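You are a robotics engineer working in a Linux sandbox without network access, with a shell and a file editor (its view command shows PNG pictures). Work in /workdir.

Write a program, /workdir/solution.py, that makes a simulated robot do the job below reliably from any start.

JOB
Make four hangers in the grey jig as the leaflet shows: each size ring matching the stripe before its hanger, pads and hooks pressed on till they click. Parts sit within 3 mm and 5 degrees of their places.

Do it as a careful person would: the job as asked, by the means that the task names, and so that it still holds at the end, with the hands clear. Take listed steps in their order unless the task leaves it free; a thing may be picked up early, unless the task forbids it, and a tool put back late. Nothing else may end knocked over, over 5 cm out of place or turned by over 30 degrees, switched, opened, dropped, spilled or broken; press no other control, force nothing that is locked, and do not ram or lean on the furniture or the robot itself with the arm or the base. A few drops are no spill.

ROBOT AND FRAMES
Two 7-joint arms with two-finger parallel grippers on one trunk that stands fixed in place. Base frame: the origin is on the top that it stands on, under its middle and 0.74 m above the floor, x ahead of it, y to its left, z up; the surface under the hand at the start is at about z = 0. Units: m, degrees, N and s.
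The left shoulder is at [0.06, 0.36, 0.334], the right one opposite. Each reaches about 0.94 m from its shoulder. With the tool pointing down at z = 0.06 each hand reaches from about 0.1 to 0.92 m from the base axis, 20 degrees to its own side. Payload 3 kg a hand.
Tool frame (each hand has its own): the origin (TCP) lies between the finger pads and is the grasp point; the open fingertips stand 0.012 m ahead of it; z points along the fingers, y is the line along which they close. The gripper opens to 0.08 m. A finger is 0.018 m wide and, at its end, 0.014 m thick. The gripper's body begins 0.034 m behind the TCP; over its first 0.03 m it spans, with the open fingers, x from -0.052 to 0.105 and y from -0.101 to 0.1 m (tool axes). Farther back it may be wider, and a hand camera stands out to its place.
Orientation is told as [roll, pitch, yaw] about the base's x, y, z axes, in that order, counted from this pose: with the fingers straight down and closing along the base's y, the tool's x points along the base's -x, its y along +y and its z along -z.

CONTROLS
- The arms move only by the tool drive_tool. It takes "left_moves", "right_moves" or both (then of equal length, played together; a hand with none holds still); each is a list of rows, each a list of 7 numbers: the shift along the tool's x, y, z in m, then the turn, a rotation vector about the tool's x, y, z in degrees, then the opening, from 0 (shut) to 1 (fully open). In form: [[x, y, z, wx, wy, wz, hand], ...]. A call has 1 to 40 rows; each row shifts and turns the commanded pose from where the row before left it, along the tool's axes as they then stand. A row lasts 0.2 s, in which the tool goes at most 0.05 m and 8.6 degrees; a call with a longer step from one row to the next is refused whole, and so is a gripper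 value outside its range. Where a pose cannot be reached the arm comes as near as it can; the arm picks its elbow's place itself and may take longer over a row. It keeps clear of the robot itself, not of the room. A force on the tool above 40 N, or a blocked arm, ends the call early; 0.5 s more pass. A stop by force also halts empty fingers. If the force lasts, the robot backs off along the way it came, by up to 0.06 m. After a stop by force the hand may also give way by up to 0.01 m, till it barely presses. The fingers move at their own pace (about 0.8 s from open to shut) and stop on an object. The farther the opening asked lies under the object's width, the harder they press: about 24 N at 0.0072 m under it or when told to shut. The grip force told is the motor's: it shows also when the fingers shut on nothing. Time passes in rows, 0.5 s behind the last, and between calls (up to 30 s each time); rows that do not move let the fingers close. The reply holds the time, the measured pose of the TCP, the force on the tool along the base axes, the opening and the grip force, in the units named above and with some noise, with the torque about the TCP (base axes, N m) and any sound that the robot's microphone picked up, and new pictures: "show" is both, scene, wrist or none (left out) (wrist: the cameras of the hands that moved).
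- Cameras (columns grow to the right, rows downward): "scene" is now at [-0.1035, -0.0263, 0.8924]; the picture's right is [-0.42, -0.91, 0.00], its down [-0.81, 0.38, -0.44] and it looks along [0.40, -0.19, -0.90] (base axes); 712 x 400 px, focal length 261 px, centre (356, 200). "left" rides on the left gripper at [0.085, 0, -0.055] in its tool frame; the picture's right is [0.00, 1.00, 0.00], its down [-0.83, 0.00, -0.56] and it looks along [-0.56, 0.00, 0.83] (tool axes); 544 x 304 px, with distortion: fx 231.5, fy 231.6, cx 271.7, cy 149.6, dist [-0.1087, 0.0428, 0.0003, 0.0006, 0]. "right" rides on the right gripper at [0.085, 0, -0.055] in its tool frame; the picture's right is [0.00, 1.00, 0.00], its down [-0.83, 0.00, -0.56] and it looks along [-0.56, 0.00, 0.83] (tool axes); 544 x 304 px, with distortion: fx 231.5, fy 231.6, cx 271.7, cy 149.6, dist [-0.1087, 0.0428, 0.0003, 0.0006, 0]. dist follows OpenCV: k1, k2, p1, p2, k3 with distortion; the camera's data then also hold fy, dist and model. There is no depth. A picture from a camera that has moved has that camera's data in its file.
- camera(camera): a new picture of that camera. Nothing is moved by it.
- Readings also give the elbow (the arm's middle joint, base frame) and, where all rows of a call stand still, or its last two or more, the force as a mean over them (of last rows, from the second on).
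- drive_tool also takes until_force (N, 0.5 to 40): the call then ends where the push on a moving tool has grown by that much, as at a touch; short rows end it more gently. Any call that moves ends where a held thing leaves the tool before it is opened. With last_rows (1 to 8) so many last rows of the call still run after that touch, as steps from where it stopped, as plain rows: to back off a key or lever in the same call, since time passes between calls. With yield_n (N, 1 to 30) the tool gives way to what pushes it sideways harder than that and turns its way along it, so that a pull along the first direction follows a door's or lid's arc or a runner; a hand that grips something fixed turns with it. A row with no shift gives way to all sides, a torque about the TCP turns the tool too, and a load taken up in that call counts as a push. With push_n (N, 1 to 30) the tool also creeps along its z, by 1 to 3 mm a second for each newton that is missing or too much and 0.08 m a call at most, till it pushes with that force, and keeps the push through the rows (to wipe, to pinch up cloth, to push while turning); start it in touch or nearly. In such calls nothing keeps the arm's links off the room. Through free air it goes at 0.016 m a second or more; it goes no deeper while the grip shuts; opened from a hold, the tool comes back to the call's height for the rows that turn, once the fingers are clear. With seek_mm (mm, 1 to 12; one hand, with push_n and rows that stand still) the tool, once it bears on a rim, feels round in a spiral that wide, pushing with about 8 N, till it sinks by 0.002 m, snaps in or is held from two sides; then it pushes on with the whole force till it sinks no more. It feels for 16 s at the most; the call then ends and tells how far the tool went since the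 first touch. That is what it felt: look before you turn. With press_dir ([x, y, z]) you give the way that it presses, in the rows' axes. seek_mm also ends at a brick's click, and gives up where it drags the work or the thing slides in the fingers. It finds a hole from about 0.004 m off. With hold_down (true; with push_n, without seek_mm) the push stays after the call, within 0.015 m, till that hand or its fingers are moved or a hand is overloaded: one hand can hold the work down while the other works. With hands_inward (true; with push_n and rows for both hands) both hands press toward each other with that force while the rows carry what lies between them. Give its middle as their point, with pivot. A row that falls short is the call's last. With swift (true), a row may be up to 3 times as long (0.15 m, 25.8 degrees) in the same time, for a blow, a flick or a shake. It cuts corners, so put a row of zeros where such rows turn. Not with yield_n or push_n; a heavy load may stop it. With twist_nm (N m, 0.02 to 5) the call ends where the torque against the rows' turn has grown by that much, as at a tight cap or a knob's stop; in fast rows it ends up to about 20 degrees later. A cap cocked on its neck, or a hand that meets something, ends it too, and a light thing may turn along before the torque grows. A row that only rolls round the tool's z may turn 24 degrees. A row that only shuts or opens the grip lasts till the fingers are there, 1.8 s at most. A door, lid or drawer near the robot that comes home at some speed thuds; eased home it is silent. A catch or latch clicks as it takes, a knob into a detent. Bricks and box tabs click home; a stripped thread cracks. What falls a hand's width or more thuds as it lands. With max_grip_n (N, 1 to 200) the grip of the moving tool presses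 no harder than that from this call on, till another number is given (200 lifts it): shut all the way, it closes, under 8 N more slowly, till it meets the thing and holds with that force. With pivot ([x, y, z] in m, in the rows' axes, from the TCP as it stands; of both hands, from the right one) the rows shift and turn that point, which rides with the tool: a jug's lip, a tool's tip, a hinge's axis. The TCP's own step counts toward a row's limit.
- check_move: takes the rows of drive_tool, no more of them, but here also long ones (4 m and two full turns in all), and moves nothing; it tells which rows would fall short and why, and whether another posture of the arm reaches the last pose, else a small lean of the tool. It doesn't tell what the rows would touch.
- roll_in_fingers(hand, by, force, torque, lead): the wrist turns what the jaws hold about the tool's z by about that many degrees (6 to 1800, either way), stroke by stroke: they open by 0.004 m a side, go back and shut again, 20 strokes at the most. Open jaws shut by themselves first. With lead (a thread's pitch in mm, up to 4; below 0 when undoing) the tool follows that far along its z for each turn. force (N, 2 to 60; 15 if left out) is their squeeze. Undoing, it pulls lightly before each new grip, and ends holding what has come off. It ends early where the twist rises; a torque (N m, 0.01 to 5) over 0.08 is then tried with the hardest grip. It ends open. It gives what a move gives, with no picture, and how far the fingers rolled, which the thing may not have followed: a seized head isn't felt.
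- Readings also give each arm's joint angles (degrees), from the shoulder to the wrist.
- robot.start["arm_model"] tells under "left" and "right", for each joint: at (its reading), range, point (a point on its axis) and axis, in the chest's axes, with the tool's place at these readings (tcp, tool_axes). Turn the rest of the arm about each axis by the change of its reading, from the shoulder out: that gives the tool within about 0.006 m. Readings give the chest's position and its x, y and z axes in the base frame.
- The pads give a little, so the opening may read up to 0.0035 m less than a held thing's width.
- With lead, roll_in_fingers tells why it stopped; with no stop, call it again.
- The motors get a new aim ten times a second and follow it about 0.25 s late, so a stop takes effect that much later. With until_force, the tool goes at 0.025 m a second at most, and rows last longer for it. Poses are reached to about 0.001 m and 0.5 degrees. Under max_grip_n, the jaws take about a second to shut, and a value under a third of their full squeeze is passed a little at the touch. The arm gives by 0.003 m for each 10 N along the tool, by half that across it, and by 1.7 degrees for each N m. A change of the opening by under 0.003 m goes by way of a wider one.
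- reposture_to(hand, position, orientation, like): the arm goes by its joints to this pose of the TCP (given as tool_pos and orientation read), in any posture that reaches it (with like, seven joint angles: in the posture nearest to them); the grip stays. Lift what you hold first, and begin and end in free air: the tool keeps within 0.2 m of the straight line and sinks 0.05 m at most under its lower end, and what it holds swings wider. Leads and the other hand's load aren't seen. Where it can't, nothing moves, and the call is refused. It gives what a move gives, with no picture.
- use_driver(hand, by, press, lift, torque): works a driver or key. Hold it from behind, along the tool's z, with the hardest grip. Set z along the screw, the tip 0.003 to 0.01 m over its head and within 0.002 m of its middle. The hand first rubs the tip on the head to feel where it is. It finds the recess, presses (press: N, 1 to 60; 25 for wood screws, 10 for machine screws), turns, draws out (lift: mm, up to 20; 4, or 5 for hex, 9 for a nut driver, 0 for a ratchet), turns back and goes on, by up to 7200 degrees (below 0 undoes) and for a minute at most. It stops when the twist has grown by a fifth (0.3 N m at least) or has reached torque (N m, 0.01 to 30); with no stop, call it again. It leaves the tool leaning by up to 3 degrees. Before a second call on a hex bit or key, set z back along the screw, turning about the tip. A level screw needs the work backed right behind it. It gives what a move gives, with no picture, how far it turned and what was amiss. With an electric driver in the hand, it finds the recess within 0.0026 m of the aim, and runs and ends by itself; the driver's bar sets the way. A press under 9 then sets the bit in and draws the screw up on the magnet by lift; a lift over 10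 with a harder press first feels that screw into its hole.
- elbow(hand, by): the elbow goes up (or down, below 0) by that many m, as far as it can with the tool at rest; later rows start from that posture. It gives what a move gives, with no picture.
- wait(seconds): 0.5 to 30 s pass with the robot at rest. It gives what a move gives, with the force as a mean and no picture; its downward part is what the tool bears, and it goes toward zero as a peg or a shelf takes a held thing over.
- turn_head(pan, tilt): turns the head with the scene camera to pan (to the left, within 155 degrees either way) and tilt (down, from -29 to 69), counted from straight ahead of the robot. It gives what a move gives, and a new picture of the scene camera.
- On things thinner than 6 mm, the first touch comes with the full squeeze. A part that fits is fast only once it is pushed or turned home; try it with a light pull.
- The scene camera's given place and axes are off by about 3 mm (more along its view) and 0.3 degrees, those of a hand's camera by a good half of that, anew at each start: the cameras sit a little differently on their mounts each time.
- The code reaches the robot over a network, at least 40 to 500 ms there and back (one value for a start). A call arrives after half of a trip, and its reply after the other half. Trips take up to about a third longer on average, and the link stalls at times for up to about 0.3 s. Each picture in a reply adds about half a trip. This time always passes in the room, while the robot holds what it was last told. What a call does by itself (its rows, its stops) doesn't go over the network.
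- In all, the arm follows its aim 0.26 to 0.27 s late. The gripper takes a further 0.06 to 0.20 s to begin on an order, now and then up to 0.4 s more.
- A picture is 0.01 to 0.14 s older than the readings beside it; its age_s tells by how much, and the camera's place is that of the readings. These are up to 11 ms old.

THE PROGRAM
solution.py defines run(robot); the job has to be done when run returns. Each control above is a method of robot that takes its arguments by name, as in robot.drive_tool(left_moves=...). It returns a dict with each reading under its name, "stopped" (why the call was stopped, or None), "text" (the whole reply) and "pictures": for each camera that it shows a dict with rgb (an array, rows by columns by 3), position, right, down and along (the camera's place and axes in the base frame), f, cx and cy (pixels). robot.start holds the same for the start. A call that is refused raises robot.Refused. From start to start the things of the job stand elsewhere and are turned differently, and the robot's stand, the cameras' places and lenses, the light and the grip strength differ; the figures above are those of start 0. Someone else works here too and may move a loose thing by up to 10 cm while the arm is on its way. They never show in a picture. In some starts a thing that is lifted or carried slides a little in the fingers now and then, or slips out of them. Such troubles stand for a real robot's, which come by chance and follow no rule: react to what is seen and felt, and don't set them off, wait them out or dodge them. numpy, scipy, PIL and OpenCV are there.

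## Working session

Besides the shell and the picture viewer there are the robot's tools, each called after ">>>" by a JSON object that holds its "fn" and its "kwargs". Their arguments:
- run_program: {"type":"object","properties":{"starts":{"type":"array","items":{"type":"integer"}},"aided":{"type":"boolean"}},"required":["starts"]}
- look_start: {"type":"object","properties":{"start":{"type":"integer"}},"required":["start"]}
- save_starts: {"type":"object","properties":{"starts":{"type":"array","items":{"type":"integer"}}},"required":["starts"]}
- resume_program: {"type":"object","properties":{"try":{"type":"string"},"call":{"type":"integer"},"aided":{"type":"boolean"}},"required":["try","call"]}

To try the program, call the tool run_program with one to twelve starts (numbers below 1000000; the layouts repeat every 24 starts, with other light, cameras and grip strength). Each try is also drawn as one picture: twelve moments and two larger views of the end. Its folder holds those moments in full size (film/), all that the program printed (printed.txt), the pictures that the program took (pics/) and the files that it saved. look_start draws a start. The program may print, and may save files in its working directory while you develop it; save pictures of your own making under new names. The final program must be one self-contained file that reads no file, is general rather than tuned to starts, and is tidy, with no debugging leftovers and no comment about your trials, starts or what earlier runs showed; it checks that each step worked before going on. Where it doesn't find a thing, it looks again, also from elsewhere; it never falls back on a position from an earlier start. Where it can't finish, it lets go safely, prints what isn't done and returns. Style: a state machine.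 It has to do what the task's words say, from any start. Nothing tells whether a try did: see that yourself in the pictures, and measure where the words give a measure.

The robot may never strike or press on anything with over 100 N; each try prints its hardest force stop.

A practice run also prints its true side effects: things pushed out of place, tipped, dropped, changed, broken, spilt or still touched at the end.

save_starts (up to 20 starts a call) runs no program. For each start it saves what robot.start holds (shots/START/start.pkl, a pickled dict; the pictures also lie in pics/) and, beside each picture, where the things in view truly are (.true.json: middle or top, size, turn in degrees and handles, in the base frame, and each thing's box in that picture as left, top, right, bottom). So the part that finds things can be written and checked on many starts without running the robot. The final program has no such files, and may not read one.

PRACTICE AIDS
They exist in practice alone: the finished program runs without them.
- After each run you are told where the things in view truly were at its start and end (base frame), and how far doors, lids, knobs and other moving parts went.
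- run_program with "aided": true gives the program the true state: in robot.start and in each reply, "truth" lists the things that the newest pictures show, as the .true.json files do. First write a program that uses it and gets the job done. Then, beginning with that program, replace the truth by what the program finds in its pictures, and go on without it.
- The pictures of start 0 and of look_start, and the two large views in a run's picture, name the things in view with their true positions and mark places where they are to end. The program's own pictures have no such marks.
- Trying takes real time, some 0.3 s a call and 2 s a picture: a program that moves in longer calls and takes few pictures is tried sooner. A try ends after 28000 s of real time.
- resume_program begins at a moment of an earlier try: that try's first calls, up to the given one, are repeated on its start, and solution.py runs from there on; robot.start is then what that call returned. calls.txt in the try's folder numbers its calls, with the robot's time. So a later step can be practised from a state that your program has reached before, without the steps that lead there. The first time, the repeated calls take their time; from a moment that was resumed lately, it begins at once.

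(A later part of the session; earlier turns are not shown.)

```bash
cd /workdir; cat src/f_world.py; sed -n 150,211p src/b_geom.py; sed -n 296,440p src/i_parts.py
```

```text
# ------------------------------------------------------------------------------------------ the model of the room

KIT = {("body", ""): 4, ("pad", ""): 8, ("hook", ""): 4, **{("ring", colour): 1 for colour in HUES}}


class World:
    """All that the robot has to keep clear of."""

    def __init__(self, shoulders):
        self.mounts = [Thing("post", POST, pose(), 0.003)]
        self.mounts += [Thing("column", COLUMN, pose((x, y, 0))) for x, y, _ in shoulders]
        self.keep_outs = [Thing("keep-out", KEEP_OUT, pose((x, y, 0)), 0) for x, y, _ in shoulders]
        self.table = Thing("table", TABLE, pose(), 0.001)
        self.jig, self.kit, self.body_shapes = None, Counter(KIT), {"": SHAPES["body"]}
        self.room, self.boards, self.parts, self.reserved = [], [], [], []

    def set_jig(self, frame):
        self.jig = Thing("jig", JIG, frame, 0.001)
        self.room = [Thing("leaflet", LEAFLET, frame, 0.008), Thing("boxes", BOXES, frame, 0.0015),
                     Thing("clothes", CLOTHES, frame, 0.003)]
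        self.room += [Thing("wall", shape, frame, 0.01) for shape in (WALLS, SHELF, RAIL)]

    @property
    def supports(self):
        return [self.table] + self.boards + ([self.jig] if self.jig else [])

    @property
    def guards(self):
        return [Thing("guard", COLUMN_GUARD, column.frame, 0.001) for column in self.keep_outs]

    @property
    def loose_parts(self):
        return [part for part in self.parts if not part.fitted]

    @property
    def rack_slots(self):
        return [board.frame @ slot for board in self.boards if board.kind == "rack" for slot in RACK_SLOTS]

    def missing(self, name):
        """How many such parts of the kit have not been found."""
        return self.kit[name] - sum(part.name == name for part in self.parts)

    def is_trapped(self, part):
        """Whether a loose part lies in the jig, where the hangers may shut it in."""
        return part.kind != "body" and (abs(to_local(self.jig.frame, part.middle)[:2]) < JIG_ZONE).all()

    def unite(self, body, colour):
        """Makes one thing of a fitted body and the parts on it: a hanger, which goes by the colour of its stripe."""
        members = [part for part in self.parts if part.fitted and abs(to_local(body.frame, part.middle)[1]) < 0.01]
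        if len(members) > 1:
            self.kit.subtract(part.name for part in members)
            body.colour, body.shape = colour, Shape([to_world(inverse(body.frame) @ part.frame, piece)
                                                     for part in members for piece in part.shape.pieces], 4)
            self.kit[body.name], self.body_shapes[colour] = 1, body.shape
            self.parts = self.without(*members).parts + [body]

    def without(self, *parts):
        world = copy.copy(self)
        world.parts = [part for part in self.parts if part not in parts]
        return world

    def things(self, *left_out):
        return [thing for thing in self.mounts + self.supports + self.room + self.parts if thing not in left_out]

    def near(self, point, reach, *left_out):
        distances = {thing: thing.distance(point) for thing in self.things(*left_out)}
        return sorted((thing for thing in distances if distances[thing] < reach), key=distances.get)

    def screens(self, point, *left_out):
        """The things that may hide a place from a camera."""
        return [thing for thing in self.near(point, 0.16, *left_out)
                if thing.kind not in ("table", "wall", "clothes", "leaflet")]

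    def gaps(self, balls, *left_out):
        """For each row of balls, the least gap to a thing."""
        flat = balls.reshape(-1, 4)
        gaps = np.full(len(flat), 0.05)
        for thing in self.things(*left_out):
            local = to_local(thing.frame, flat[:, :3])
            radii = flat[:, 3] + SELF_ROOM * (thing.kind == "column")
            close = (abs(local - thing.shape.middle) - thing.shape.half).max(1) - radii < gaps
            if close.any():
                gaps[close] = np.minimum(gaps[close], thing.shape.distance(local[close]) - radii[close])
        return gaps.reshape(balls.shape[:-1]).min(-1)

    def overhang(self, points, far_side=True):
        """How far points lie outside the free part of the table top; negative within it."""
        flat = to_local(self.jig.frame, points)[..., :2]
        return np.maximum(TABLE_SPAN[0] - flat, flat - TABLE_SPAN[1] - (not far_side, 0)).max(-1)

    def off_columns(self, point):
        """The level shift to a point from the axis of the nearer arm's column."""
        return min(((point - column.frame[:3, 3]) * (X + Y) for column in self.keep_outs), key=norm)

    def floor(self, points):
        """The heights of the supports under points."""
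        above, below = 100 * Z, points * (1, 1, 0)
        return 100 * (1 - np.min([thing.shape.entry(to_local(thing.frame, above), to_local(thing.frame, below))[0]
                                  for thing in self.supports], axis=0))

    def has_room_for(self, part):
        """Whether a part that is set down so is wholly on one level of the table and apart from other things."""
        points = to_world(part.frame, part.shape.points[::5])
        return (self.overhang(points).max() < -0.02 and np.ptp(self.floor(points)) < MM
                and all(part.gap(thing) > 0.008 for thing in self.near(part.middle, 0.16, *self.supports)))

    def free_spots(self, part):
        """Level places near a part, with the most room to other things, to a reserved way and to the table's edge."""
        xs, ys = (np.arange(low + 0.07, high - 0.07, 0.02) for low, high in TABLE_SPAN.T)
        spots = to_world(self.jig.frame, [(x, y, 0) for x in xs for y in ys])
        spots[:, 2] = self.floor(spots)
        level = spots[:, 2] < 0.01
        for offset in lathe([(14, 0), (28, 0), (min(part.shape.radius / MM + 12, 50), 0)], 10):
            level &= abs(self.floor(spots + offset) - spots[:, 2]) < MM
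        spots = spots[level]
        rooms = [thing.distance(spots + 0.015 * Z) / (0.13 if thing.top[2] > 0.035 else 0.06)
                 for thing in self.things(part, *self.supports) + self.reserved]
        rooms += [mount.distance(spots + 0.1 * Z) / 0.25 for mount in self.mounts if mount.kind == "column"]
        rooms += [-self.overhang(spots, far_side=False) / 0.22]
        costs = norm(spots - part.middle) - np.minimum(np.min(rooms, axis=0), 1)
        chosen = []
        count, apart = (30, 0.05) if part.kind == "body" else (3, 0.15)
        for spot in spots[np.argsort(costs)]:
            if len(chosen) < count and all(norm(spot - other) > apart for other in chosen):
                chosen.append(spot)
        return chosen


        leave = np.minimum.reduceat(np.where(slope > 0, crossing, np.inf), self.first_plane, axis=1)
        first = np.where((enter < leave) & (leave > 0), enter, np.inf).min(1)
        return first, (entering == first[:, None]).argmax(1)


@dataclass(eq=False)
class Thing:
    """A shape at a pose. The margin is the room that the robot leaves round it."""
    kind: str
    shape: Shape
    frame: np.ndarray
    margin: float = 0.002
    colour: str = ""
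    certainty: float = 0.0
    fitted: bool = False

    @property
    def name(self):
        return self.kind, self.colour

    @property
    def middle(self):
        return to_world(self.frame, self.shape.middle)

    @property
    def top(self):
        return np.r_[self.middle[:2], to_world(self.frame, self.shape.corners)[:, 2].max()]

    @property
    def bottom(self):
        return to_world(self.frame, self.shape.corners)[:, 2].min()

    @property
    def tilt(self):
        return angle_between(self.frame[:3, 2], Z)

    def distance(self, points):
        return self.shape.distance(to_local(self.frame, points))

    def hides(self, eye, points):
        return self.shape.entry(to_local(self.frame, eye), to_local(self.frame, points))[0] < 1

    def gap(self, other):
        """The room between two things; exact only where it is small."""
        least = max(0.02, other.margin + 0.01)
        apart = max(other.distance(self.middle) - self.shape.radius, self.distance(other.middle) - other.shape.radius)
        if apart > least:
            return apart
        for a, b in ((self, other), (other, self)):
            points = to_world(inverse(b.frame) @ a.frame, a.shape.points)
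            near = points[norm(points - b.shape.middle) < b.shape.radius + max(least, 0)]
            if len(near):
                least = min(least, b.shape.distance(near).min())
        return least

    def overlaps(self, other):
        """Whether the two share so much room that they cannot both be there."""
        return (norm(self.middle - other.middle) < self.shape.radius + other.shape.radius
                and max(np.mean(b.distance(to_world(a.frame, a.shape.points[::3])) < MM)
                        for a, b in ((self, other), (other, self))) > 0.2)


        part.frame = shifted(part.frame, np.clip(-min(map(part.gap, world.supports)), 0, 0.003) * Z)
    return part


def seen_in_hand(part, tool, view, slides, swings):
    """A held part as the hand's camera shows it. It may have slid down and swung by about one of the given amounts."""
    down = unit(tool[:3, 1] * tool[2, 1] - Z)
    about = pose(tool[:3, 3], np.column_stack([np.cross(tool[:3, 1], down), tool[:3, 1], down]))
    merits = {}
    for slide, swing in itertools.product(slides, swings):
        guess = replace(part, frame=about @ pose(slide * Z, turn(Y, swing)) @ inverse(about) @ part.frame)
        fit(guess, [view], reaches=(5, 3, 2, 1.5, 1), shift_mm=(0.5, 0.2, 0.5), turn_deg=(3, 2, 0.5), about=about)
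        merits[guess] = edge_support(guess, [view], creases=True) - 0.04 * bool(slide) - 0.002 * abs(swing)
    return max(merits, key=merits.get)


def presence(part, views, world):
    """How well (0 to 1) the pictures show a part just where it is meant to be."""
    seen, screens = replace(part), world.screens(part.middle, part)
    fit(seen, views, screens, reaches=(2, 1.5, 1), shift_mm=0.5, turn_deg=0.5)
    return edge_support(seen, views, screens, creases=True) * (norm(seen.middle - part.middle) < 0.003)


def identify(kind, colour, place, views, world):
    """The parts of a kind that fit the pictures best near a place."""
    views = best_views(place, views, world.screens(place))
    floors = world.floor(place + 0.012 * np.array([X, Y, -X, -Y]))
    parts = []
    for level in (True, False):
        if len(views) > 1 and not any(part.certainty > 0.72 for part in parts):
            parts += [judge(Thing(kind, SHAPES[kind], frame, colour=colour), views, world, level)
                      for frame in likely_poses(kind, colour, place, views[:3], floors, level)]
    return parts


def tiles(world, low, high, size):
    """The middles of the tiles, of at most a size, that cover a part of the table."""
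    counts = np.maximum(0, np.ceil((high - low) / size)).astype(int)
    middles = [np.linspace(a, b, 2 * count + 1)[1::2] for a, b, count in zip(low, high, counts)]
    return [to_world(world.jig.frame, (x, y, 0.03)) for x, y in itertools.product(*middles)]


def stray_bodies(views, world, low, high):
    """The missing bodies, bare or with parts on them, that fit the pictures best in a part of the table."""
    known = [part for part in world.parts if part.kind == "body"]
    models = [Thing("body", shape, pose(axes=turn(Z, yaw)), colour=colour)
              for colour, shape in world.body_shapes.items() if world.missing(("body", colour))
              for yaw in ((0, 180) if colour else (0,))]
    parts = []
    for place in tiles(world, low, high, 0.245) if models else ():
        sights = best_views(place, views, [])
        if len(sights) > 1:
            parts += [judge(replace(model, frame=frame @ model.frame), sights, world, level=False)
                      for frame in likely_bodies(place, 0.13, sights, known) for model in models]
    return [part for part in parts if part.certainty > 0.35]


def strays_in_jig(hints, views, world, low, high):
    """The missing small parts that lie in the jig, judged by the edges that no known thing accounts for.

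    Besides the hints, grey parts are sought all over the grey jig, as their tint does not give them away there.
    """
    low, high = np.maximum(low, -JIG_ZONE), np.minimum(high, JIG_ZONE)
    backdrops = [world.jig, replace(world.jig, shape=STRIPES)] + world.boards
    middle = to_world(world.jig.frame, np.r_[(low + high) / 2, 0.03])
    sights = [view.blind_to(world.parts, backdrops) for view in best_views(middle, views, [], 6)]
    if len(sights) < 2:
        return []
    kinds = [kind for kind in ("pad", "hook") if world.missing((kind, ""))]
    parts = [judge(replace(hint), sights, world, level=False) for hint in hints if world.missing(hint.name)]
    parts += [judge(Thing(kind, SHAPES[kind], frame), sights, world, level)
              for kind, place, level in itertools.product(kinds, tiles(world, low, high, 0.077), (True, False))
              for frame in likely_in_jig(kind, place, 0.04, sights, level)]
    return [part for part in parts if part.certainty > 0.3]


def spots(kinds, views, world, low, high):
    """Places in a part of the table where two views agree that something has a part's tint, the clearest first."""
    grids = np.array([to_world(world.jig.frame, ground_grid(low, high, z)) for z in (0.008, 0.014, 0.02, 0.027)])
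    tallies = np.zeros((len(grids), len(kinds), 4) + grids.shape[1:3], np.float32)
    for view, (grid, tally) in itertools.product(views, zip(grids, tallies)):
        pixels = view.project(grid)
        behind = view.eye + (grid - view.eye) * view.eye[2] / (view.eye[2] - grid[0, 0, 2])
        pixels[world.overhang(behind, far_side=False) > -0.004] = -1
        for kind, (most, second, total, count) in zip(kinds, tally):
            tint = sample(looks(view, *kind)[0] + 1, pixels) - 1
            count += tint >= 0
            tint = np.fmax(tint, 0)
            total += tint
            second[:], most[:] = np.clip(tint, second, most), np.maximum(most, tint)
    found = []
    for kind, (_, second, total, count) in zip(kinds, np.moveaxis(tallies, 0, 2)):
        levels = [cv2.GaussianBlur(agreed, (0, 0), 1.6) - cv2.GaussianBlur(agreed, (0, 0), 6)
                  for agreed in np.sqrt(second * total / np.maximum(count, 1))]
        vote, level = np.max(levels, 0), np.argmax(levels, 0)
        peaks = np.nonzero((vote == cv2.dilate(vote, np.ones((7, 7), np.uint8))) & (vote > 0.16))
        found += [(vote[i, j], kind, grids[level[i, j], i, j]) for i, j in zip(*peaks)]
    return [(kind, place) for _, kind, place in sorted(found, key=lambda spot: -spot[0])
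            if min(mount.distance(place) for mount in world.mounts) > -0.005]


def admit(guesses, views, world, enough=PERHAPS):
    """Adds the surest guesses to the world, as far as the kit has such parts."""
    for guess in sorted(guesses, key=lambda part: -part.certainty):
        if (guess.certainty > enough and world.missing(guess.name) and world.overhang(guess.middle) < 0
                and not any(guess.overlaps(part) for part in world.parts)):
            if guess.kind in ("pad", "hook"):
                screens, orient = world.screens(guess.middle), right_way_up if guess.kind == "pad" else right_way_round
                guess = orient(guess, best_views(guess.middle, views, screens, 6), screens)
            world.parts.append(guess)


def update_parts(world, views, around=None, reach=0.12):
    """Replaces what is known of the loose parts, on the whole table or round a place, by what the views show."""
    low, high = TABLE_SPAN
    expected = [part for part in world.parts if not part.fitted]
    if around is None:
        expected += [Thing("body", SHAPES["body"], slot) for slot in world.rack_slots]
    else:
        middle = to_local(world.jig.frame, around)[:2]
        low, high = np.maximum(low, middle - reach), np.minimum(high, middle + reach)
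        expected = [part for part in expected if norm(part.middle - around) < reach]
    sights = {part: best_views(part.top, views, world.screens(part.middle, part)) for part in expected}
    in_sight = [part for part in expected if len(sights[part]) > 1]
    guesses = []
    for part in in_sight:
        others = world.without(*(known for known in world.parts if known.overlaps(part)))
        guesses += [judge(replace(part), sights[part], others, level) for level in {part.tilt < 0.1, False}]
        if part.kind == "hook" and part.certainty < 0.55:
            swung = (part.frame @ pose(0.05 * Z, turn(Y, swing)) @ pose(-0.05 * Z) for swing in (-20, -10, 10, 20))
            guesses += [judge(replace(part, frame=frame), sights[part], others, False) for frame in swung]
    world.parts = [part for part in world.parts if part not in in_sight]
    bodies = [guess for guess in guesses if guess.kind == "body"]
    admit(bodies, views, world, 0.22 if around is None else 0.42)
    admit(bodies + stray_bodies(views, world, low, high), views, world, 0.22)
    missing = [name for name in KIT if name[0] in ANCHORS and world.missing(name)]
    for name, place in spots(missing, views, world, low, high):
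        if not any(part.distance(place) < 0.002 for part in world.parts + [g for g in guesses if g.certainty > 0.62]):
            guesses += identify(*name, place, views, world)
    admit([guess for guess in guesses if guess.certainty > SURE], views, world)
    hints = [guess for guess in in_sight + guesses if guess.certainty > 0.2 and world.is_trapped(guess)]
    elsewhere = [guess for guess in guesses if not world.is_trapped(guess)]
    admit(elsewhere + strays_in_jig(hints, views, world, low, high), views, world)
```

```bash
cd /workdir; cat src/n_plan.py
```

```text
# ------------------------------------------------------------------------------------------------ grasp planning

PITCHES = (0, -12, 12, -24, 24, -31, -33, -35, 35, 44, 52, 57, 60)
STEEPEST = 56
CARRY_HEIGHT, LEAD_IN = 0.085, 0.035
EASY_APPROACH, DEAREST = 1.7, 40
TIP_ROOM = 0.0022

# So near to an arm's column a hand can hardly get at a part, and so far from it with ease.
CORNERED, ROOMY = 0.137, 0.18

# A body that slides such a part out starts this far behind it, and its tip reaches past the part's middle by so much.
RUN_UP, BODY_TIP = 0.005, np.array([0.13, 0, 0.004])
FULL_REACHES, SHORT_REACHES = (0.022, 0.014, 0.01, 0.007), (0.005, 0.004, 0.003, 0.002)

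# The turns (degrees) that a part may have in its seat, each with its cost.
TURNS_IN_SEAT = {"body": {0: 0, 180: 3}, "pad": {0: 0, 180: 0},
                 "ring": dict.fromkeys(range(0, 360, 30), 0), "hook": {0: 0}, "hanger": {0: 0}}


@dataclass(eq=False)
class Seat:
    """The place of one part, in the jig or on a body there, with the colour of the stripe before it."""
    label: str
    kind: str
    colour: str
    frame: np.ndarray
    part: Thing = None


@dataclass(eq=False)
class Stroke:
    """A push on a small part with the side of a body's end: the body's frames at the finish, the start and above it."""
    cost: float
    part: Thing
    frames: list


@dataclass
class Grasp:
    """The frames of tool and part, the point gripped and the part's width there. A rough grasp may turn the part."""
    cost: float
    tool: np.ndarray
    frame: np.ndarray
    point: np.ndarray
    width: float
    rough: bool

    @property
    def hold(self):
        return inverse(self.tool) @ self.frame

    @property
    def slant(self):
        return angle_between(-self.tool[:3, 2], self.frame[:3, 2])


@dataclass
class Approach:
    """Tool frames from a contact out to free air, the opening of the empty hand, and the posture at the outer end."""
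    cost: float
    frames: list
    opening: float
    posture: np.ndarray
    seat: Seat = None
    stroke: Stroke = None


def grips(part):
    """Where a part can be gripped, in its own frame: cost, point, closing line, width, and whether only roughly."""
    level_lines = [turn(Z, heading(part.frame[:, 0]) + angle)[:, 0] @ part.frame[:3, :3] for angle in range(0, 180, 10)]
    diameters = list(unit(np.cross(Z, level_lines))) if abs(part.tilt - 90) > 30 else []
    if abs(part.tilt - 90) < 85:
        diameters += [turn(Z, angle) @ unit(np.cross(Z, part.frame[2, :3])) for angle in (0, -10, 10)]
    found = {"body": [(0, 55, Y, 12), (3, 76, X, 8)],
             "pad": [(0, 11, Y, 20.6), (1, 11, X, 40), (2, 9, Z, 18)],
             "ring": [(0, 6, line, 22) for line in diameters] + [(2, 6, Z, 12)],
             "hook": [(0, 61, Y, 5.4), (1, 67, Y, 5.4)] + [(2, 12, line, 15.6) for line in diameters]}[part.kind]
    for cost, height, line, width in found:
        yield cost, height * MM * Z, line, width * MM, False
    if part.kind == "body":
        for side in (-1, 1):
            yield 4, np.array([side * 0.05, 0, 0.0336]), Y, 0.012, False
            yield 5, np.array([side * 0.05, 0, 0.0336]), turn(Y, side * 26.4) @ Z, 0.0283, False
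    else:
        for point, reach in [(part.shape.middle + 0.003 * part.frame[2, :3], 0.05)] + (
                [((0.063 if part.tilt < 60 else 0.05) * Z, 0.026)] * (part.kind == "hook")):
            between = part.shape.points[norm(part.shape.points - point) < reach]
            for line in level_lines:
                width = 2 * abs((between - point) @ line).max()
                yield 3 + width / 0.01, point, line, width, True


def grasps(part):
    """Ways to take a part, the best first. The fingertips stay above its foot, both as it lies and when set upright."""
    found = []
    corners = to_world(part.frame, part.shape.corners)
    sides_up = [part.frame] + [part.frame @ pose(2 * part.shape.middle, turn(X, 180))] * (part.kind == "ring")
    for (cost, point, line, width, rough), side in itertools.product(grips(part), (1, -1)):
        point, line = to_world(part.frame, point), side * part.frame[:3, :3] @ line
        if abs(line[2]) > 0.7:
            continue
        ahead = unit(np.cross(line, -Z))
        straight = np.column_stack([ahead, line, np.cross(ahead, line)])
        inward = -part.frame[:3, 2] @ straight
        for pitch in PITCHES + (np.degrees(np.arctan(inward[0] / (inward[2] + 1e-9))),) * (2 < part.tilt < 178):
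            axes = straight @ turn(Y, pitch)
            frame = min(sides_up, key=lambda option: option[:3, 2] @ axes[:, 2])
            lean, slant = angle_between(-axes[:, 2], Z), angle_between(-axes[:, 2], frame[:3, 2])
            place = point.copy()
            for up in [Z] + [frame[:3, 2]] * (slant < STEEPEST and not rough):
                tips = place @ up + (FINGERTIP @ axes.T @ up).min()
                place += up * max(0, (corners @ up).min() + TIP_ROOM - tips)
            if lean < STEEPEST + 5 * rough:
                wobbly = width < 0.006 and slant < 10
                awkward = (lean / 40) ** 2 + (min(slant, STEEPEST) / 35) ** 2 + max(slant - STEEPEST, 0) / 100
                price = cost + wobbly + awkward
                found.append(Grasp(price, pose(place, axes), frame, point, width, rough))
    return sorted(found, key=lambda grasp: grasp.cost)


def eased(grasp, part, things):
    """The grasp, shifted as little as gives the hand room, with the part's width still between the pads; or None."""
    ahead = unit(grasp.tool[:3, 0] * (1, 1, 0))
    shifts = np.array([aside * ahead + lift * Z for aside in range(-20, 21, 2) for lift in (0, 2, 4.5, 7, 8.5)]) * MM
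    across, _, deep = to_local(grasp.tool, grasp.point - shifts).T
    costs = norm(shifts) / 0.005 + 400 * (np.maximum(deep - 0.009, 0) + np.maximum(abs(across) - 0.006, 0))
    usable = (abs(across) < 0.0085) & (deep < 0.0115)
    if grasp.rough:
        across, sideways, deep = to_local(grasp.tool, to_world(part.frame, part.shape.points) - shifts[:, None]).T
        between = sideways * ((abs(across) < 0.0075) & (abs(deep - 0.002) < 0.0085))
        usable = np.minimum(between.max(0), -between.min(0)) > grasp.width * (0.4 if part.kind == "ring" else 0.42)
    points = to_world(grasp.tool, hand_at(grasp.tool, grasp.width + 0.005).shape.corners)
    for thing in things:
        if usable.any():
            usable[usable] = thing.distance(points + shifts[usable, None]).min(1) > thing.margin
    while usable.any():
        index = np.where(usable, costs, np.inf).argmin()
        hand = hand_at(shifted(grasp.tool, shifts[index]), grasp.width + 0.005)
        lack = next((lack for lack in (thing.margin - hand.gap(thing) for thing in things) if lack > 0), None)
        if lack is None:
            return replace(grasp, cost=grasp.cost + costs[index], tool=hand.frame)
        usable &= norm(shifts - shifts[index]) > 2 * lack
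    return None


def stops_along(mover, frames, step=0.012):
    """A thing that rides on the tool, at small steps along the tool's way, each with the length gone so far."""
    stops, gone = [], 0
    for a, b in zip(frames, frames[1:]):
        length = norm((b - a)[:3, 3]) + 0.1 * norm(spin_of(inverse(a) @ b))
        stops += [(gone + share * length, replace(mover, frame=blend(a, b, share) @ inverse(frames[0]) @ mover.frame))
                  for share in np.linspace(0, 1, int(length / step) + 2)]
        gone += length
    return stops


def passes(mover, frames, things, touching=False):
    """Whether a thing that rides on the tool keeps clear of others. One that starts in touch must come no nearer."""
    stops = stops_along(mover, frames)
    for thing in things:
        least, safe_till = None, -1
        for gone, moved in stops:
            if gone > safe_till:
                gap = moved.gap(thing)
                if least is None:
                    least = min(gap - 1.5 * MM, thing.margin) if touching else thing.margin
                if gap < least:
                    return False
                safe_till = gone + 0.7 * (gap - least)
    return True


def hover_above(arm, world, part, there, hold, frame, way, height):
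    """The lowest tool frame above another from which the hand can travel, with the part or leaving it there."""
    balls = arm.ball_table(part, hold)[HAND_BALLS]
    lowest = max(height - replace(part, frame=frame @ hold).bottom, 0.005)
    for rise in (0, 0.015, 0.035, 0.06, 0.09, 0.12):
        hover = shifted(frame, (lowest + rise) * way / way[2])
        centres = to_world(hover, balls[:, 1:4])
        beside_part = (there.distance(centres) - balls[:, 4])[:len(BALLS[HAND_BALLS])]
        if min(world.gaps(np.column_stack([centres, balls[:, 4]]), part), beside_part.min()) > TRAVEL_GAP + 0.004:
            return hover
    return None


def ways_out(tool):
    """Ways to leave a contact: a tool frame just off it, a direction from there, and the height to take the part to.

    A leaning tool may be set more upright on the way and stay low, which eases a wrist that is bent far back.
    """
    up, back = unit(Z - tool[:3, 1] * tool[2, 1]), -tool[:3, 2]
    yield shifted(tool, LEAD_IN * up), Z, CARRY_HEIGHT
    if angle_between(up, back) > 5:
        for then in (Z, back + Z, back):
            yield shifted(tool, LEAD_IN * back), then, CARRY_HEIGHT
        for height in (CARRY_HEIGHT, 0):
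            yield pose(tool[:3, 3] + LEAD_IN * back, turn(unit(np.cross(back, up)), 12) @ tool[:3, :3]), back, height


def approach(arm, world, part, grasp, tool, near, seat=None):
    """A way between free air and a tool frame, both for the empty hand and for the hand with the part; or None."""
    there = replace(part, frame=tool @ grasp.hold, margin=MM)
    things = world.near(tool[:3, 3], 0.2, part) + world.guards
    bounds = things + world.keep_outs + [there]
    if not (len(arm.kinematics.postures(tool)) and passes(hand_at(tool, grasp.width + 0.005), [tool, tool], bounds)):
        return None
    for first, *onward in [(shifted(tool, LEAD_IN * seat.frame[:3, 2]), Z, CARRY_HEIGHT)] if seat else ways_out(tool):
        frames = [tool, first, hover_above(arm, world, part, there, grasp.hold, first, *onward)]
        apart = [thing for thing in things if not (seat and thing.gap(there) < MM)]
        if frames[2] is None or not passes(there, frames, apart, touching=True):
            continue
        effort, posture = arm.within(world).way_out(frames, near, part, grasp.hold)
        for cost, play in ((0, 0.008), (0.7, 0.0045), (1, 0.019), (2, 0.0025)) if posture is not None else ():
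            opening = grasp.width + 2 * play
            if opening < FULL_OPENING and passes(hand_at(tool, opening), frames, bounds):
                return Approach(cost + effort / 3, frames, opening, posture, seat)
    return None


def stroke_approach(arm, world, body, grasp, stroke, near):
    """A way from the end of a stroke back to its start and out to free air; or None."""
    frames = [frame @ inverse(grasp.hold) for frame in stroke.frames]
    things = world.near(stroke.part.middle, 0.45, body, stroke.part)
    hand = hand_at(frames[0], grasp.width)
    if not (passes(hand, frames, world.keep_outs) and len(arm.kinematics.postures(frames[0]))):
        return None
    outward = unit(world.off_columns(stroke.part.middle))
    frames.append(hover_above(arm, world, body, stroke.part, grasp.hold, frames[-1], Z + outward, CARRY_HEIGHT))
    if not (frames[-1] is not None and passes(hand, frames, things + world.keep_outs)
            and passes(replace(body, frame=stroke.frames[-1]), frames[-2:], things)):
        return None
    effort, posture = arm.within(world).way_out(frames, near, body, grasp.hold)
    return None if posture is None else Approach(effort / 3, frames, grasp.width, posture, stroke=stroke)


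def slides_out(world, part):
    """The cost, direction and length of each slide that takes a part away from an arm's column, clear of all else."""
    things = world.near(part.middle, 0.2, part, world.table)
    first_gaps = np.array([part.gap(thing) for thing in things])
    for way in (turn(Z, yaw)[:, 0] for yaw in range(0, 360, 10)):
        stops = []
        for length in np.arange(0.005, 0.15, 0.005):
            moved = replace(part, frame=shifted(part.frame, length * way))
            gaps, away = np.array([moved.gap(thing) for thing in things]), norm(world.off_columns(moved.middle))
            if ((gaps < np.minimum(first_gaps - MM + 0.2 * length, 0.005)).any() or world.overhang(moved.middle) > -0.06
                    or away < norm(world.off_columns(part.middle)) - 2 * MM):
                break
            if away > CORNERED + 0.004:
                stops.append((max(ROOMY - away, 0) / 0.01 + max(0.02 - gaps.min(), 0) / 0.008 + length / 0.04, length))
        if stops:
            yield min(stops)[0], way, min(stops)[1]


def strokes(world, body, part, reaches):
    """The strokes that slide a part out and for which a body has room. Its tip reaches past the part's middle."""
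    things = world.guards + world.near(part.middle, 0.3, body, part)
    for (cost, way, length), end, tilt in itertools.product(slides_out(world, part), (1, -1), (2, 9, 16)):
        ahead = end * np.cross(way, Z)
        axes = np.column_stack([ahead, end * way, Z]) @ turn(Y, tilt)
        corners = body.shape.corners @ axes.T
        behind = (to_world(part.frame, part.shape.corners) @ way).min() - (corners @ way).max() - RUN_UP
        for past in reaches:
            start = pose(behind * way + ((part.middle - axes @ BODY_TIP) @ ahead + past) * ahead
                         + (0.003 - corners[:, 2].min()) * Z, axes)
            above = shifted(start, (part.top[2] + 0.012) * Z - 0.01 * ahead)
            frames = [shifted(start, (length + RUN_UP) * way), start, above]
            if passes(replace(body, frame=frames[0]), frames, things):
                for yaw in (0, 180):
                    turned = [frame @ pose(axes=turn(Z, yaw)) for frame in frames]
                    yield Stroke(cost + tilt / 12 + 0.03 / past, part, turned)
                break


def stroke_goals(body, grasp, pushes):
    """Tool frames, with their cost and stroke, for a body that is held by its flat sides, far from its pushing end."""
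    tools = [(stroke.cost, stroke.frames[1] @ inverse(grasp.hold), stroke) for stroke in pushes]
    return [(cost, tool, stroke) for cost, tool, stroke in tools
            if abs(grasp.tool[:3, 1] @ body.frame[:3, 1]) > 0.99 and norm(tool[:3, 3] - stroke.part.middle) > 0.145]


def seat_goals(part, grasp, seats):
    """Tool frames, with their cost and seat, that put a held part into one of the seats."""
    possible = not grasp.rough and grasp.slant < (100 if part.kind == "body" else STEEPEST)
    turns = TURNS_IN_SEAT["hanger" if part.kind == "body" and part.colour else part.kind]
    return [(cost + 0.1 * rank, seat.frame @ pose(axes=turn(Z, yaw)) @ inverse(grasp.hold), seat)
            for rank, seat in enumerate(seats) for yaw, cost in turns.items() if possible]


def spot_goals(part, grasp, spots):
    """Tool frames, with their cost, that set a held part down on one of the spots, as near to upright as may be."""
    found = []
    steady = not grasp.rough or part.tilt < 10
    upright = [grasp.hold[:3, :3].T] if grasp.slant < STEEPEST else []
    for stance in upright + [tool_axes(0, pitch) for pitch in (0, -33, -36, 25, 50)]:
        held = replace(part, frame=pose(axes=stance) @ grasp.hold)
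        height = -min(held.bottom, hand_at(pose(axes=stance), grasp.width + 0.016, False).bottom - 1.2 * MM)
        fall = height + held.bottom
        if part.kind in ("pad", "ring"):
            cost = held.tilt / 20 + 3 * (held.tilt > 30)
        elif steady and held.tilt < 10 and fall < MM:
            cost = held.tilt / 4
        else:
            cost = 9 + (1 - abs(held.frame[2, 1])) * (200 if part.kind == "body" else 20)
        tools = about_z(np.radians(range(0, 360, 45))) @ pose(height * Z - held.middle * (X + Y), stance)
        found += [(cost + fall / 0.004 + 1.5 * rank / len(spots), tool, None)
                  for rank, spot in enumerate(spots) for tool in pose(spot) @ tools]
    return found


def plan_picking(arm, world, part, grasp):
    """The eased grasp and its approach, or None."""
    grasp = eased(grasp, part, world.near(grasp.point, 0.2, part) + world.keep_outs)
    picking = grasp and approach(arm, world, part, grasp, grasp.tool, arm.joints)
    return picking and (grasp, picking)


def can_take(arms, world, part):
    """Whether a hand can take a part with a firm grasp."""
    return any(plan_picking(arm, world, part, grasp) for grasp in grasps(part) if not grasp.rough for arm in arms)


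def can_take_again(arm, world, part):
    """Whether a part that is set down so can then be taken in a way that suits its seat."""
    part = settled(part, world)
    suited = [grasp for grasp in grasps(part) if grasp.slant < 46 and not grasp.rough][:2]
    return any(plan_picking(hand, world, part, grasp) for grasp in suited for hand in (arm, arm.other))


def plan_placing(arm, world, part, grasp, goals, near, limit=DEAREST):
    """The cheapest approach that brings a held part to one of the goals; or None."""
    here = arm.kinematics.tool(near)
    options = [(cost + norm(spin_of(inverse(here) @ tool)) / 5, tool, target) for cost, tool, target in goals]
    best = None
    roomy = ((cost, tool, target) for cost, tool, target in sorted(options, key=lambda option: option[0])
             if target or world.without(part).has_room_for(replace(part, frame=tool @ grasp.hold)))
    for cost, tool, target in itertools.islice(roomy, 32):
        if cost + EASY_APPROACH > limit:
            break
        placing = (stroke_approach(arm, world, part, grasp, target, near) if isinstance(target, Stroke)
                   else approach(arm, world, part, grasp, tool, near, target))
        if placing and cost + placing.cost < limit:
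            if not target and not can_take_again(arm, world.without(part), replace(part, frame=tool @ grasp.hold)):
                cost += 8
            if cost + placing.cost < limit:
                best = replace(placing, cost=cost + placing.cost)
                limit = best.cost
    return best


def plan_transfer(arms, world, part, goals_for):
    """The arm, the grasp and the two approaches that bring a part to one of its goals most easily; or None."""
    best, limit, patience = None, DEAREST, 12
    options = [(grasp.cost + min((goal[0] for goal in goals_for(grasp)), default=np.inf), grasp)
               for grasp in grasps(part)]
    for least, planned in sorted(options, key=lambda option: option[0]):
        for rank, arm in enumerate(arms):
            promising = patience > 0 and least + rank + 2 * EASY_APPROACH < limit
            taken = promising and plan_picking(arm, world, part, planned)
            if taken:
                grasp, picking = taken
                spent = grasp.cost + rank + picking.cost
                placing = plan_placing(arm, world, part, grasp, goals_for(grasp), picking.posture, limit - spent)
                patience -= 1 if best else 0.3
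                if placing:
                    best, limit = (arm, grasp, picking, placing), spent + placing.cost
    return best


def in_the_way(arms, world, part, goals_for, movable, ends=2):
    """The first of some movable parts that hinders a transfer, at both of its ends or only at its start; or None.

    The room that the transfer takes up there is reserved, so that nothing else is set down in it.
    """
    _, grasp, *ways = plan_transfer(arms, world.without(*movable), part, goals_for) or (None, None)
    for margin, way in itertools.product((0.002, 0.02, 0.05), ways[:ends]):
        hand, held = hand_at(way.frames[0], way.opening), replace(part, frame=way.frames[0] @ grasp.hold)
        riders = [(hand, way.frames), (held, way.frames)]
        riders += [(way.stroke.part, way.frames[1::-1])] if way.stroke else []
        for other in sorted(movable, key=lambda other: norm(other.middle - way.frames[0][:3, 3])):
            widened = [replace(other, margin=margin)]
            if not all(passes(rider, frames, widened, touching=rider is not hand) for rider, frames in riders):
                world.reserved = [moved for rider, frames in riders for _, moved in stops_along(rider, frames, 0.04)]
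                return other
    return None
```

```bash
cd /workdir; cat src/m_arm.py; cat dev/off.py; cat dev/drop.py
```

```text
# -------------------------------------------------------------------------------------------------------- arms

FULL_OPENING = 0.08
TRAVEL_GAP = 0.012
HINDMOST = -0.15
PARKED = np.array([-35.0, -62, 0, 150, 0, 96, 0])


class Trouble(Exception):
    """A step that did not go as planned."""


def sweep(start, goal):
    """The postures of a move by the joints, at small steps."""
    return np.linspace(start, goal, int(abs(goal - start).max() / 2.5) + 2)


class Arm:
    """One arm with its gripper and camera: it plans its own postures and paths and carries them out."""

    def __init__(self, robot, side, kinematics, world):
        self.robot, self.side, self.kinematics, self.world = robot, side, kinematics, world
        self.lens = Lens()
        self.other = None
        self.held = self.hold = self.held_width = None
        self.opening = FULL_OPENING
        self.way_back, self.barred, self.clicks = [], [], 0
        self.read(robot.start)

    def read(self, reply):
        axes = Rotation.from_euler("xyz", reply[f"{self.side}_orientation"], degrees=True).as_matrix() @ DOWN
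        self.tool = pose(reply[f"{self.side}_tool_pos"], axes)
        self.joints = np.array(reply[f"{self.side}_joint angles"], float)
        self.width, self.force = reply[f"{self.side}_width"], reply[f"{self.side}_wrist_force"]
        self.clicks += "snap" in reply.get("heard", "")
        return reply

    def look(self):
        """Takes a picture. The camera's pose tells the tool's more exactly than the readings do."""
        view = View(self.robot.camera(camera=self.side)["pictures"][self.side], self.lens)
        self.tool = view.told @ inverse(CAMERA_MOUNT)
        view.blockers.append(hand_at(self.tool, self.width, with_palm=False))
        return view

    # Planning.

    def within(self, world):
        """A stand-in for this arm, to plan with in a changed world."""
        arm = copy.copy(self)
        arm.world = world
        return arm

    def ball_table(self, part, hold):
        if part is None:
            return BALLS
        balls = PART_BALLS[part.kind]
        return np.vstack([BALLS, np.column_stack([np.full(len(balls), 7), to_world(hold, balls[:, :3]), balls[:, 3]])])

    def gaps(self, postures, which, part=None, hold=None, beside=None):
        """The room that each posture leaves, with a part in the hand and the other arm in a given posture."""
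        balls = self.kinematics.balls(postures, self.ball_table(part, hold))
        other = self.other.kinematics.balls(PARKED if beside is None else beside)
        return np.minimum.reduce([self.world.gaps(balls[:, which], part), ball_gap(balls, other) - 2 * SELF_ROOM,
                                  ball_gap(balls[:, UPPER_BALLS], balls[:, OUTER_BALLS]) - 1.5 * SELF_ROOM,
                                  ball_gap(balls[:, FOREARM_BALLS], balls[:, HAND_BALLS]) + TRAVEL_GAP,
                                  balls[:, HAND_BALLS, 0].min(1) - HINDMOST])

    def strain(self, postures):
        """A cost that grows near the joints' limits, with a low elbow, a twisted arm and a wrist bent backward."""
        limits = (12 / np.maximum(self.kinematics.slack(postures), 0.1)).sum(-1)
        bent_back = np.maximum(-postures[..., 5], 0) / 8
        return limits + bent_back + ((postures[..., [1, 2, 4]] / (70, 55, 80)) ** (2, 4, 2)).sum(-1)

    def is_barred(self, posture):
        return any(abs(posture - barred).max() < 12 for barred in self.barred)

    def way_out(self, frames, near, part=None, hold=None):
        """The cost of straight moves through tool frames out to free air and back, and the posture out there."""
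        postures = self.kinematics.postures(frames[0])
        costs = self.strain(postures) + abs(postures - near).max(1) / 120
        order = np.argsort(costs)[:60:2]
        if not len(order):
            return np.inf, None
        for index in order[self.gaps(postures[order], LINK_BALLS, part, hold) > TRAVEL_GAP][:12:3]:
            out = self.kinematics.follow(postures[index], frames[1:])
            if (out is None or not self.kinematics.is_plain(out).all() or self.is_barred(out[-1])
                    or self.gaps(out, LINK_BALLS, part, hold).min() < TRAVEL_GAP
                    or self.gaps(out[-1], MOVING_BALLS, part, hold)[0] < TRAVEL_GAP + 0.002):
                continue
            back = self.kinematics.follow(out[-1], frames[-2::-1])
            if back is not None and self.gaps(back, LINK_BALLS, part, hold).min() > 0.8 * TRAVEL_GAP:
                path = np.vstack([out, back])
                haste = abs(np.diff(path, axis=0)).max() / 6
                return costs[index] + self.strain(path).max() - self.strain(path[0]) + haste, out[-1]
        return np.inf, None

    def is_clear(self, path, over_table=False):
        """Whether a path leaves room to travel. It may begin with less, and may have to stay above the table."""
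        places = self.kinematics.frames(path)[:, 7, :3, 3]
        if over_table:
            overhang = self.world.overhang(places)
            if overhang.max() > max(overhang[0], overhang[-1], -0.04) + 0.005:
                return False
        gaps = self.gaps(path, MOVING_BALLS, self.held, self.hold, self.other.joints)
        return (gaps >= np.minimum(TRAVEL_GAP, gaps[0] - 0.002 + 0.1 * norm(places - places[0]))).all()

    def is_roomy(self, posture):
        return (self.kinematics.is_plain(posture)
                and self.gaps(posture, MOVING_BALLS, self.held, self.hold, self.other.joints)[0] > TRAVEL_GAP + 0.002)

    def waypoints(self, goal):
        """Postures above both ends of a journey, above its middle, and drawn in toward the shoulder."""
        ends = [self.joints, goal]
        tools = [self.kinematics.tool(end) for end in ends]
        halfway = self.kinematics.tool(np.mean(ends, 0))
        middle = pose((tools[0][:3, 3] + tools[1][:3, 3]) / 2, halfway[:3, :3])
        starts = list(zip(ends, tools)) + [(np.mean(ends, 0), middle), (np.mean(ends, 0), halfway)]
        paths = [self.kinematics.follow(joints, [shifted(tool, by)]) for joints, tool in starts
                 for by in (0.05 * Z, 0.12 * Z, 0.05 * (Z - X), 0.12 * (Z - X), -0.1 * X, -0.2 * X)]
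        found = [path[-1] for path in paths if path is not None]
        found += [np.r_[end[0] + end[2], PARKED[1:6], last] for end in ends for last in (end[6], 0)] + [PARKED]
        return [joints for joints in found if self.strain(joints) < 10 and self.is_roomy(joints)]

    def detour(self, goal):
        """Postures along a winding way, found by growing random trails from both ends of a journey till two meet."""
        random = np.random.default_rng(0)
        trails, others = [[self.joints]], [[goal]]
        for _ in range(1200):
            trails, others = others, trails
            trail = trails[random.integers(len(trails))]
            nearest = min(others, key=lambda other: norm(other[-1] - trail[-1]))
            step = (trail[-1] + random.random() ** 2 * (nearest[-1] - trail[-1])
                    + random.normal(0, random.uniform(4, 20), 7))
            if self.is_roomy(step) and self.is_clear(sweep(trail[-1], step)):
                trails.append(trail + [step])
                if self.is_clear(sweep(nearest[-1], step)):
                    return trails[-1][1:] + nearest[1:]
        return []

    def route(self, goal, over_table=False, winding=False):
        """The shortest list of postures that leads to a goal through free air, or None."""
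        if self.is_clear(sweep(self.joints, goal), over_table):
            return [goal]
        nodes = np.array([self.joints, goal] + self.waypoints(goal) + (self.detour(goal) if winding else []))
        effort = 50 + abs(nodes[:, None] - nodes).max(2) + 0.2 * abs(nodes[:, None] - nodes).sum(2)
        queue, reached = [(0, 0, [0])], set()
        while queue:
            _, spent, trail = heapq.heappop(queue)
            last = trail[-1]
            if last in reached or len(trail) > 1 and not self.is_clear(sweep(*nodes[trail[-2:]]), over_table):
                continue
            if last == 1:
                return list(nodes[trail[1:]])
            reached.add(last)
            for node in set(range(len(nodes))) - reached:
                total = spent + effort[last, node]
                heapq.heappush(queue, (total + effort[node, 1] * (node != 1), total, trail + [node]))
        return None

    # Moving.

    def bar(self, posture, why):
        """Keeps later plans away from a posture that turned out to be of no use."""
        self.barred.append(posture)
        return Trouble(f"the {self.side} arm {why}")

    def travel(self, goal):
        """Goes to a posture through free air. A held part stays above the table where that is possible.

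        A leg that the robot does not take is halved. As a leg may end in another posture than was asked for,
        each is checked from where the arm really is. The journey ends early if a held part slips.
        """
        legs = [goal] * (abs(goal - self.joints).max() > 0.3).item()
        for count in range(40):
            if not legs or self.grip_has_changed:
                return
            if count == 0 or not self.is_clear(sweep(self.joints, legs[0])):
                legs = ((self.held and self.route(goal, over_table=True))
                        or self.route(goal) or self.route(goal, winding=True))
            if not legs:
                break
            short = abs(legs[0] - self.joints).max() < 25
            if (short or self.is_direct(legs[0])) and self.swing(legs[0]) or short and self.slide(legs[0]):
                legs.pop(0)
            elif short:
                break
            else:
                legs.insert(0, (self.joints + legs[0]) / 2)
        raise self.bar(goal, "has no free path")

    def is_direct(self, goal):
        """Whether a move by the joints keeps the tool near the straight line, and does not tip a held part about."""
        tools = self.kinematics.frames(np.linspace(self.joints, goal, 20))[:, 7]
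        places, ups = tools[:, :3, 3], tools[:, 2, :3]
        return (norm(places - np.linspace(places[0], places[-1], 20)).max() < 0.17
                and places[:, 2].min() > places[[0, -1], 2].min() - 0.04
                and not (self.held and norm(ups - np.linspace(ups[0], ups[-1], 20)).max() > 0.15))

    def swing(self, goal):
        """A move by the joints. Returns whether the robot took it."""
        tool = self.kinematics.tool(goal)
        angles = Rotation.from_matrix(tool[:3, :3] @ DOWN).as_euler("xyz", degrees=True)
        try:
            reply = self.read(self.robot.reposture_to(hand=self.side, position=tool[:3, 3].tolist(),
                                                      orientation=angles.tolist(), like=goal.tolist()))
        except self.robot.Refused:
            return False
        if reply["stopped"]:
            raise Trouble(reply["stopped"])
        return True

    def slide(self, goal):
        """A straight move in place of a short one by the joints. Returns whether it could be made."""
        frames = [self.kinematics.tool(goal)]
        path = self.kinematics.follow(self.joints, frames)
        possible = path is not None and self.is_clear(path) and self.can_glide(frames)
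        if possible:
            self.glide(frames)
        return possible

    def park(self):
        if abs(self.joints - PARKED).max() > 5:
            self.travel(PARKED)

    def rows(self, frames, steps):
        rows, here = [], self.tool
        for frame, step in zip(frames, np.broadcast_to(steps, len(frames))):
            shift, rotation = frame[:3, 3] - here[:3, 3], spin_of(inverse(here) @ frame)
            count = min(int(max(norm(shift) / step, np.degrees(norm(rotation)) / 8)) + 1, 40 // len(frames))
            for k in range(count):
                axes = here[:3, :3] @ spin(rotation * k / count)
                rows.append([*(shift @ axes / count), *(np.degrees(rotation) / count), self.opening / FULL_OPENING])
            here = frame
        return np.array(rows).tolist()

    def drive(self, rows, **options):
        try:
            return self.read(self.robot.drive_tool(**{f"{self.side}_moves": rows}, **options))
        except self.robot.Refused as refusal:
            raise Trouble(f"a move of the {self.side} hand was refused: {refusal}") from refusal

    def can_glide(self, frames):
        return "every row is in reach" in self.robot.check_move(**{f"{self.side}_moves": self.rows(frames, 0.03)})

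    def glide(self, frames, step=0.03):
        """Straight moves through free air."""
        reply = self.drive(self.rows(frames, step))
        if reply["stopped"] or norm(self.tool[:3, 3] - frames[-1][:3, 3]) > 0.015:
            raise Trouble(reply["stopped"] or f"the {self.side} hand fell short")

    def withdraw(self):
        """Goes back out to free air the way that the hand came in."""
        frames, self.way_back = [frame for frame in self.way_back if frame[2, 3] > self.tool[2, 3] + MM], []
        if frames:
            self.glide(frames, 0.02)

    def feel(self, frames, force, steps=0.005):
        """Slow straight moves that end at a touch. Returns whether the hand got all the way."""
        self.drive(self.rows(frames, steps), until_force=force)
        return norm(self.tool[:3, 3] - frames[-1][:3, 3]) < 0.003

    def ease_to(self, frame):
        """A slow straight move, slower still at its end. A thing that it touches is given more room from then on."""
        for force in (4, 3):
            gap = frame[:3, 3] - self.tool[:3, 3]
            if self.feel([shifted(frame, -unit(gap) * min(norm(gap), 0.004)), frame], force, (force * 0.0012, 0.0015)):
                return
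        if norm(self.tool[:3, 3] - frame[:3, 3]) > 0.005:
            min(self.world.things(self.held), key=hand_at(self.tool, self.width).gap).margin += MM
            raise Trouble(f"the {self.side} hand met something")

    def stay(self, count=1, **options):
        return self.drive([[0, 0, 0, 0, 0, 0, self.opening / FULL_OPENING]] * count, **options)

    def set_fingers(self, opening, force=200):
        self.opening = min(opening, FULL_OPENING)
        self.stay(max_grip_n=force)

    def load(self):
        """The weight on the hand; a high one is measured again over some time."""
        if self.force[2] < -1.5:
            self.read(self.robot.wait(seconds=1))
        return -self.force[2]

    def take(self, part, hold):
        self.held, self.hold, self.held_width = part, hold, self.width

    def let_go(self, opening):
        self.set_fingers(opening)
        self.held = None

    def put_down(self):
        """Lowers the held part where it is till it touches, and lets it go."""
        part, self.way_back = self.held, self.way_back or [self.tool]
        self.feel([shifted(self.tool, -replace(part, frame=self.tool @ self.hold).bottom * Z)], 2, 0.003)
        part.frame = self.tool @ self.hold
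        self.let_go(self.width + 0.01)
        self.withdraw()

    @property
    def grip_has_changed(self):
        return self.held is not None and abs(self.width - self.held_width) > 0.0025

    def aim(self, target, distance, yaws=range(0, 360, 30), pitches=(0, 17, 34, 55), drawback=lambda eye: 0):
        """The cost and posture of the best view of a target, counting in a drawback of each place for the camera."""
        best = (np.inf, None)
        options = []
        for yaw, pitch in itertools.product(yaws, pitches):
            tool = pose(target, tool_axes(yaw, pitch)) @ pose(-to_world(CAMERA_MOUNT, distance * Z))
            eye = (tool @ CAMERA_MOUNT)[:3, 3]
            cost = drawback(eye) + max(0, 30 - angle_between(eye - target, Z)) / 20
            options.append((cost, norm(spin_of(inverse(self.tool) @ tool)), tool))
        for cost, turning, tool in sorted(options, key=lambda option: option[0] + option[1] / 3):
            if cost + turning / 3 + 2 > best[0]:
                break
            effort, posture = self.way_out([tool], self.joints)
            best = min(best, (cost + effort, posture), key=lambda option: option[0])
        return best

    def view(self, target, distances, **wishes):
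        """Takes a picture of a target from a good place, if there is one: a list of one view or none."""
        for _ in range(3):
            best = (np.inf, None)
            for distance in distances:
                if best[0] > 8:
                    best = min(best, self.aim(target, distance, **wishes), key=lambda option: option[0])
            if best[1] is None:
                break
            with suppress(Trouble):
                self.travel(best[1])
                return [self.look()]
        return []


from full import *
import glob,os,sys,time,re
np.set_printoptions(precision=3,suppress=True,linewidth=190)
cv2.setNumThreads(1)
class Fake:
    class Refused(Exception): pass
    def __init__(s): s.swings=[]
    def reposture_to(s,hand,position,orientation,like):
        a=s.arms[hand]; s.swings.append((a,a.joints.copy(),np.array(like),a.other.joints.copy()))
        return {'stopped':None,hand+'_tool_pos':position,hand+'_orientation':orientation,hand+'_joint angles':like,hand+'_width':a.width,hand+'_wrist_force':[0,0,0]}
def states(run): return pickle.load(open(f'/workdir/runs/{run}/states.pkl','rb'))
def job_of(data):
    r=Fake(); j=thaw(data,r); r.arms={a.side:a for a in j.arms}; j.__dict__.setdefault('swept',[]); j.world.__dict__.setdefault('reserved',[]); return j
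def job_at(run,n,name=None):
    k,nm,d=[s for s in states(run) if s[0]<=n and (name is None or s[1]==name)][-1]; j=job_of(d); j.n=k; return j
def log(run): return open(f'/workdir/runs/{run}/log.txt').read().split('\n')
def view_at(run,n,job):
    d=pickle.load(open(f'/workdir/runs/{run}/p{n:04d}.pkl','rb')); d['rgb']=cv2.imdecode(d['png'],1); c=d['cam']
    v=View(d,job.robot.arms[c].lens if c!='scene' else Lens()); v.d=d; v.side=c; v.n=n
    if c!='scene': v.tool=v.told@inverse(CAMERA_MOUNT); v.blockers.append(hand_at(v.tool,d['read'][c+'_width'],False))
    return v
def pics(run): return [int(f[-8:-4]) for f in sorted(glob.glob(f'/workdir/runs/{run}/p[0-9]*.pkl'))]
def true_of(v,kind,p,within=.03):
    T=[t for t in v.d['truth'] or [] if t['name'].endswith(kind) and norm(p-t['centre'])<within]
    return min(T,key=lambda t:norm(p-t['centre'])) if T else None
def crop(v,p,things=(),size=.11,px=240,text='',screens=()):
    c=v.project(np.array(p,float)); r=size/2*v.focus[0]/max(to_local(v.frame,p)[2],.03); s=px/(2*r)
    im=cv2.warpAffine(v.rgb[:,:,::-1],np.array([[s,0,px/2-s*c[0]],[0,s,px/2-s*c[1]]]),(px,px),flags=cv2.INTER_CUBIC)
    im=(255*(np.clip(im,0,255)/max(np.percentile(im,99),1)).clip(0,1)**.7).astype(np.uint8).copy()
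    for t in things:
        e=visible_edges(v,t,[k for k in screens if k is not t])
        for q,o in zip((e.pixels-c)*s+px/2,e.outer):
            if 0<=q[0]<px-1 and 0<=q[1]<px-1: im[int(q[1]+.5),int(q[0]+.5)]=(0,255,0) if o else (255,0,255)
    cv2.putText(im,text,(2,11),0,.38,(0,255,255)); return im
def sheet(ims,cols,out='/workdir/v/a.png'):
    ims=list(ims)
    while len(ims)%cols: ims.append(ims[0]*0)
    cv2.imwrite(out,np.vstack([np.hstack(ims[i:i+cols]) for i in range(0,len(ims),cols)]))
def runs(prefix): return sorted((os.path.basename(r) for r in glob.glob(f'/workdir/runs/{prefix}_*')),key=lambda r:int(r.split('start')[1]))

# practice only: lets one pad, one ring and one hook go above the jig, to try the recovery
MOST_SETBACKS=50
_carry=Job.carry; _done=set(); _plan={}
def carry(self):
    a,p=self.arm,self.part
    if not _plan:
        _plan['rng']=g=np.random.default_rng(int(abs(self.world.jig.frame[1,3])*1e7)); _plan.update(pad=g.integers(1,8),ring=g.integers(1,5),hook=g.integers(1,5))
    if p.kind!='body' and p.kind not in _done and self.placing.seat and len(self.due_seats)<=_plan[p.kind]:
        a.travel(self.placing.posture); g=_plan['rng']
        here=to_local(self.world.jig.frame,a.tool[:3,3])
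        for _ in range(20):
            to=np.array([np.clip(here[0]+g.uniform(-.05,.05),-.07,.07),np.clip(here[1]+g.uniform(-.09,.09),-.08,.08),here[2]+.01])
            f=[shifted(a.tool,to-here)]; path=a.kinematics.follow(a.joints,f)
            if path is not None and a.is_clear(path):
                a.glide(f); a.set_fingers(a.width+.012); a.stay(3); a.set_fingers(0); _done.add(p.kind); print('DROP',p.kind,end=' '); self.robot.note('DROP',p.kind,to)
                break
    return _carry(self)
Job.carry=carry
```

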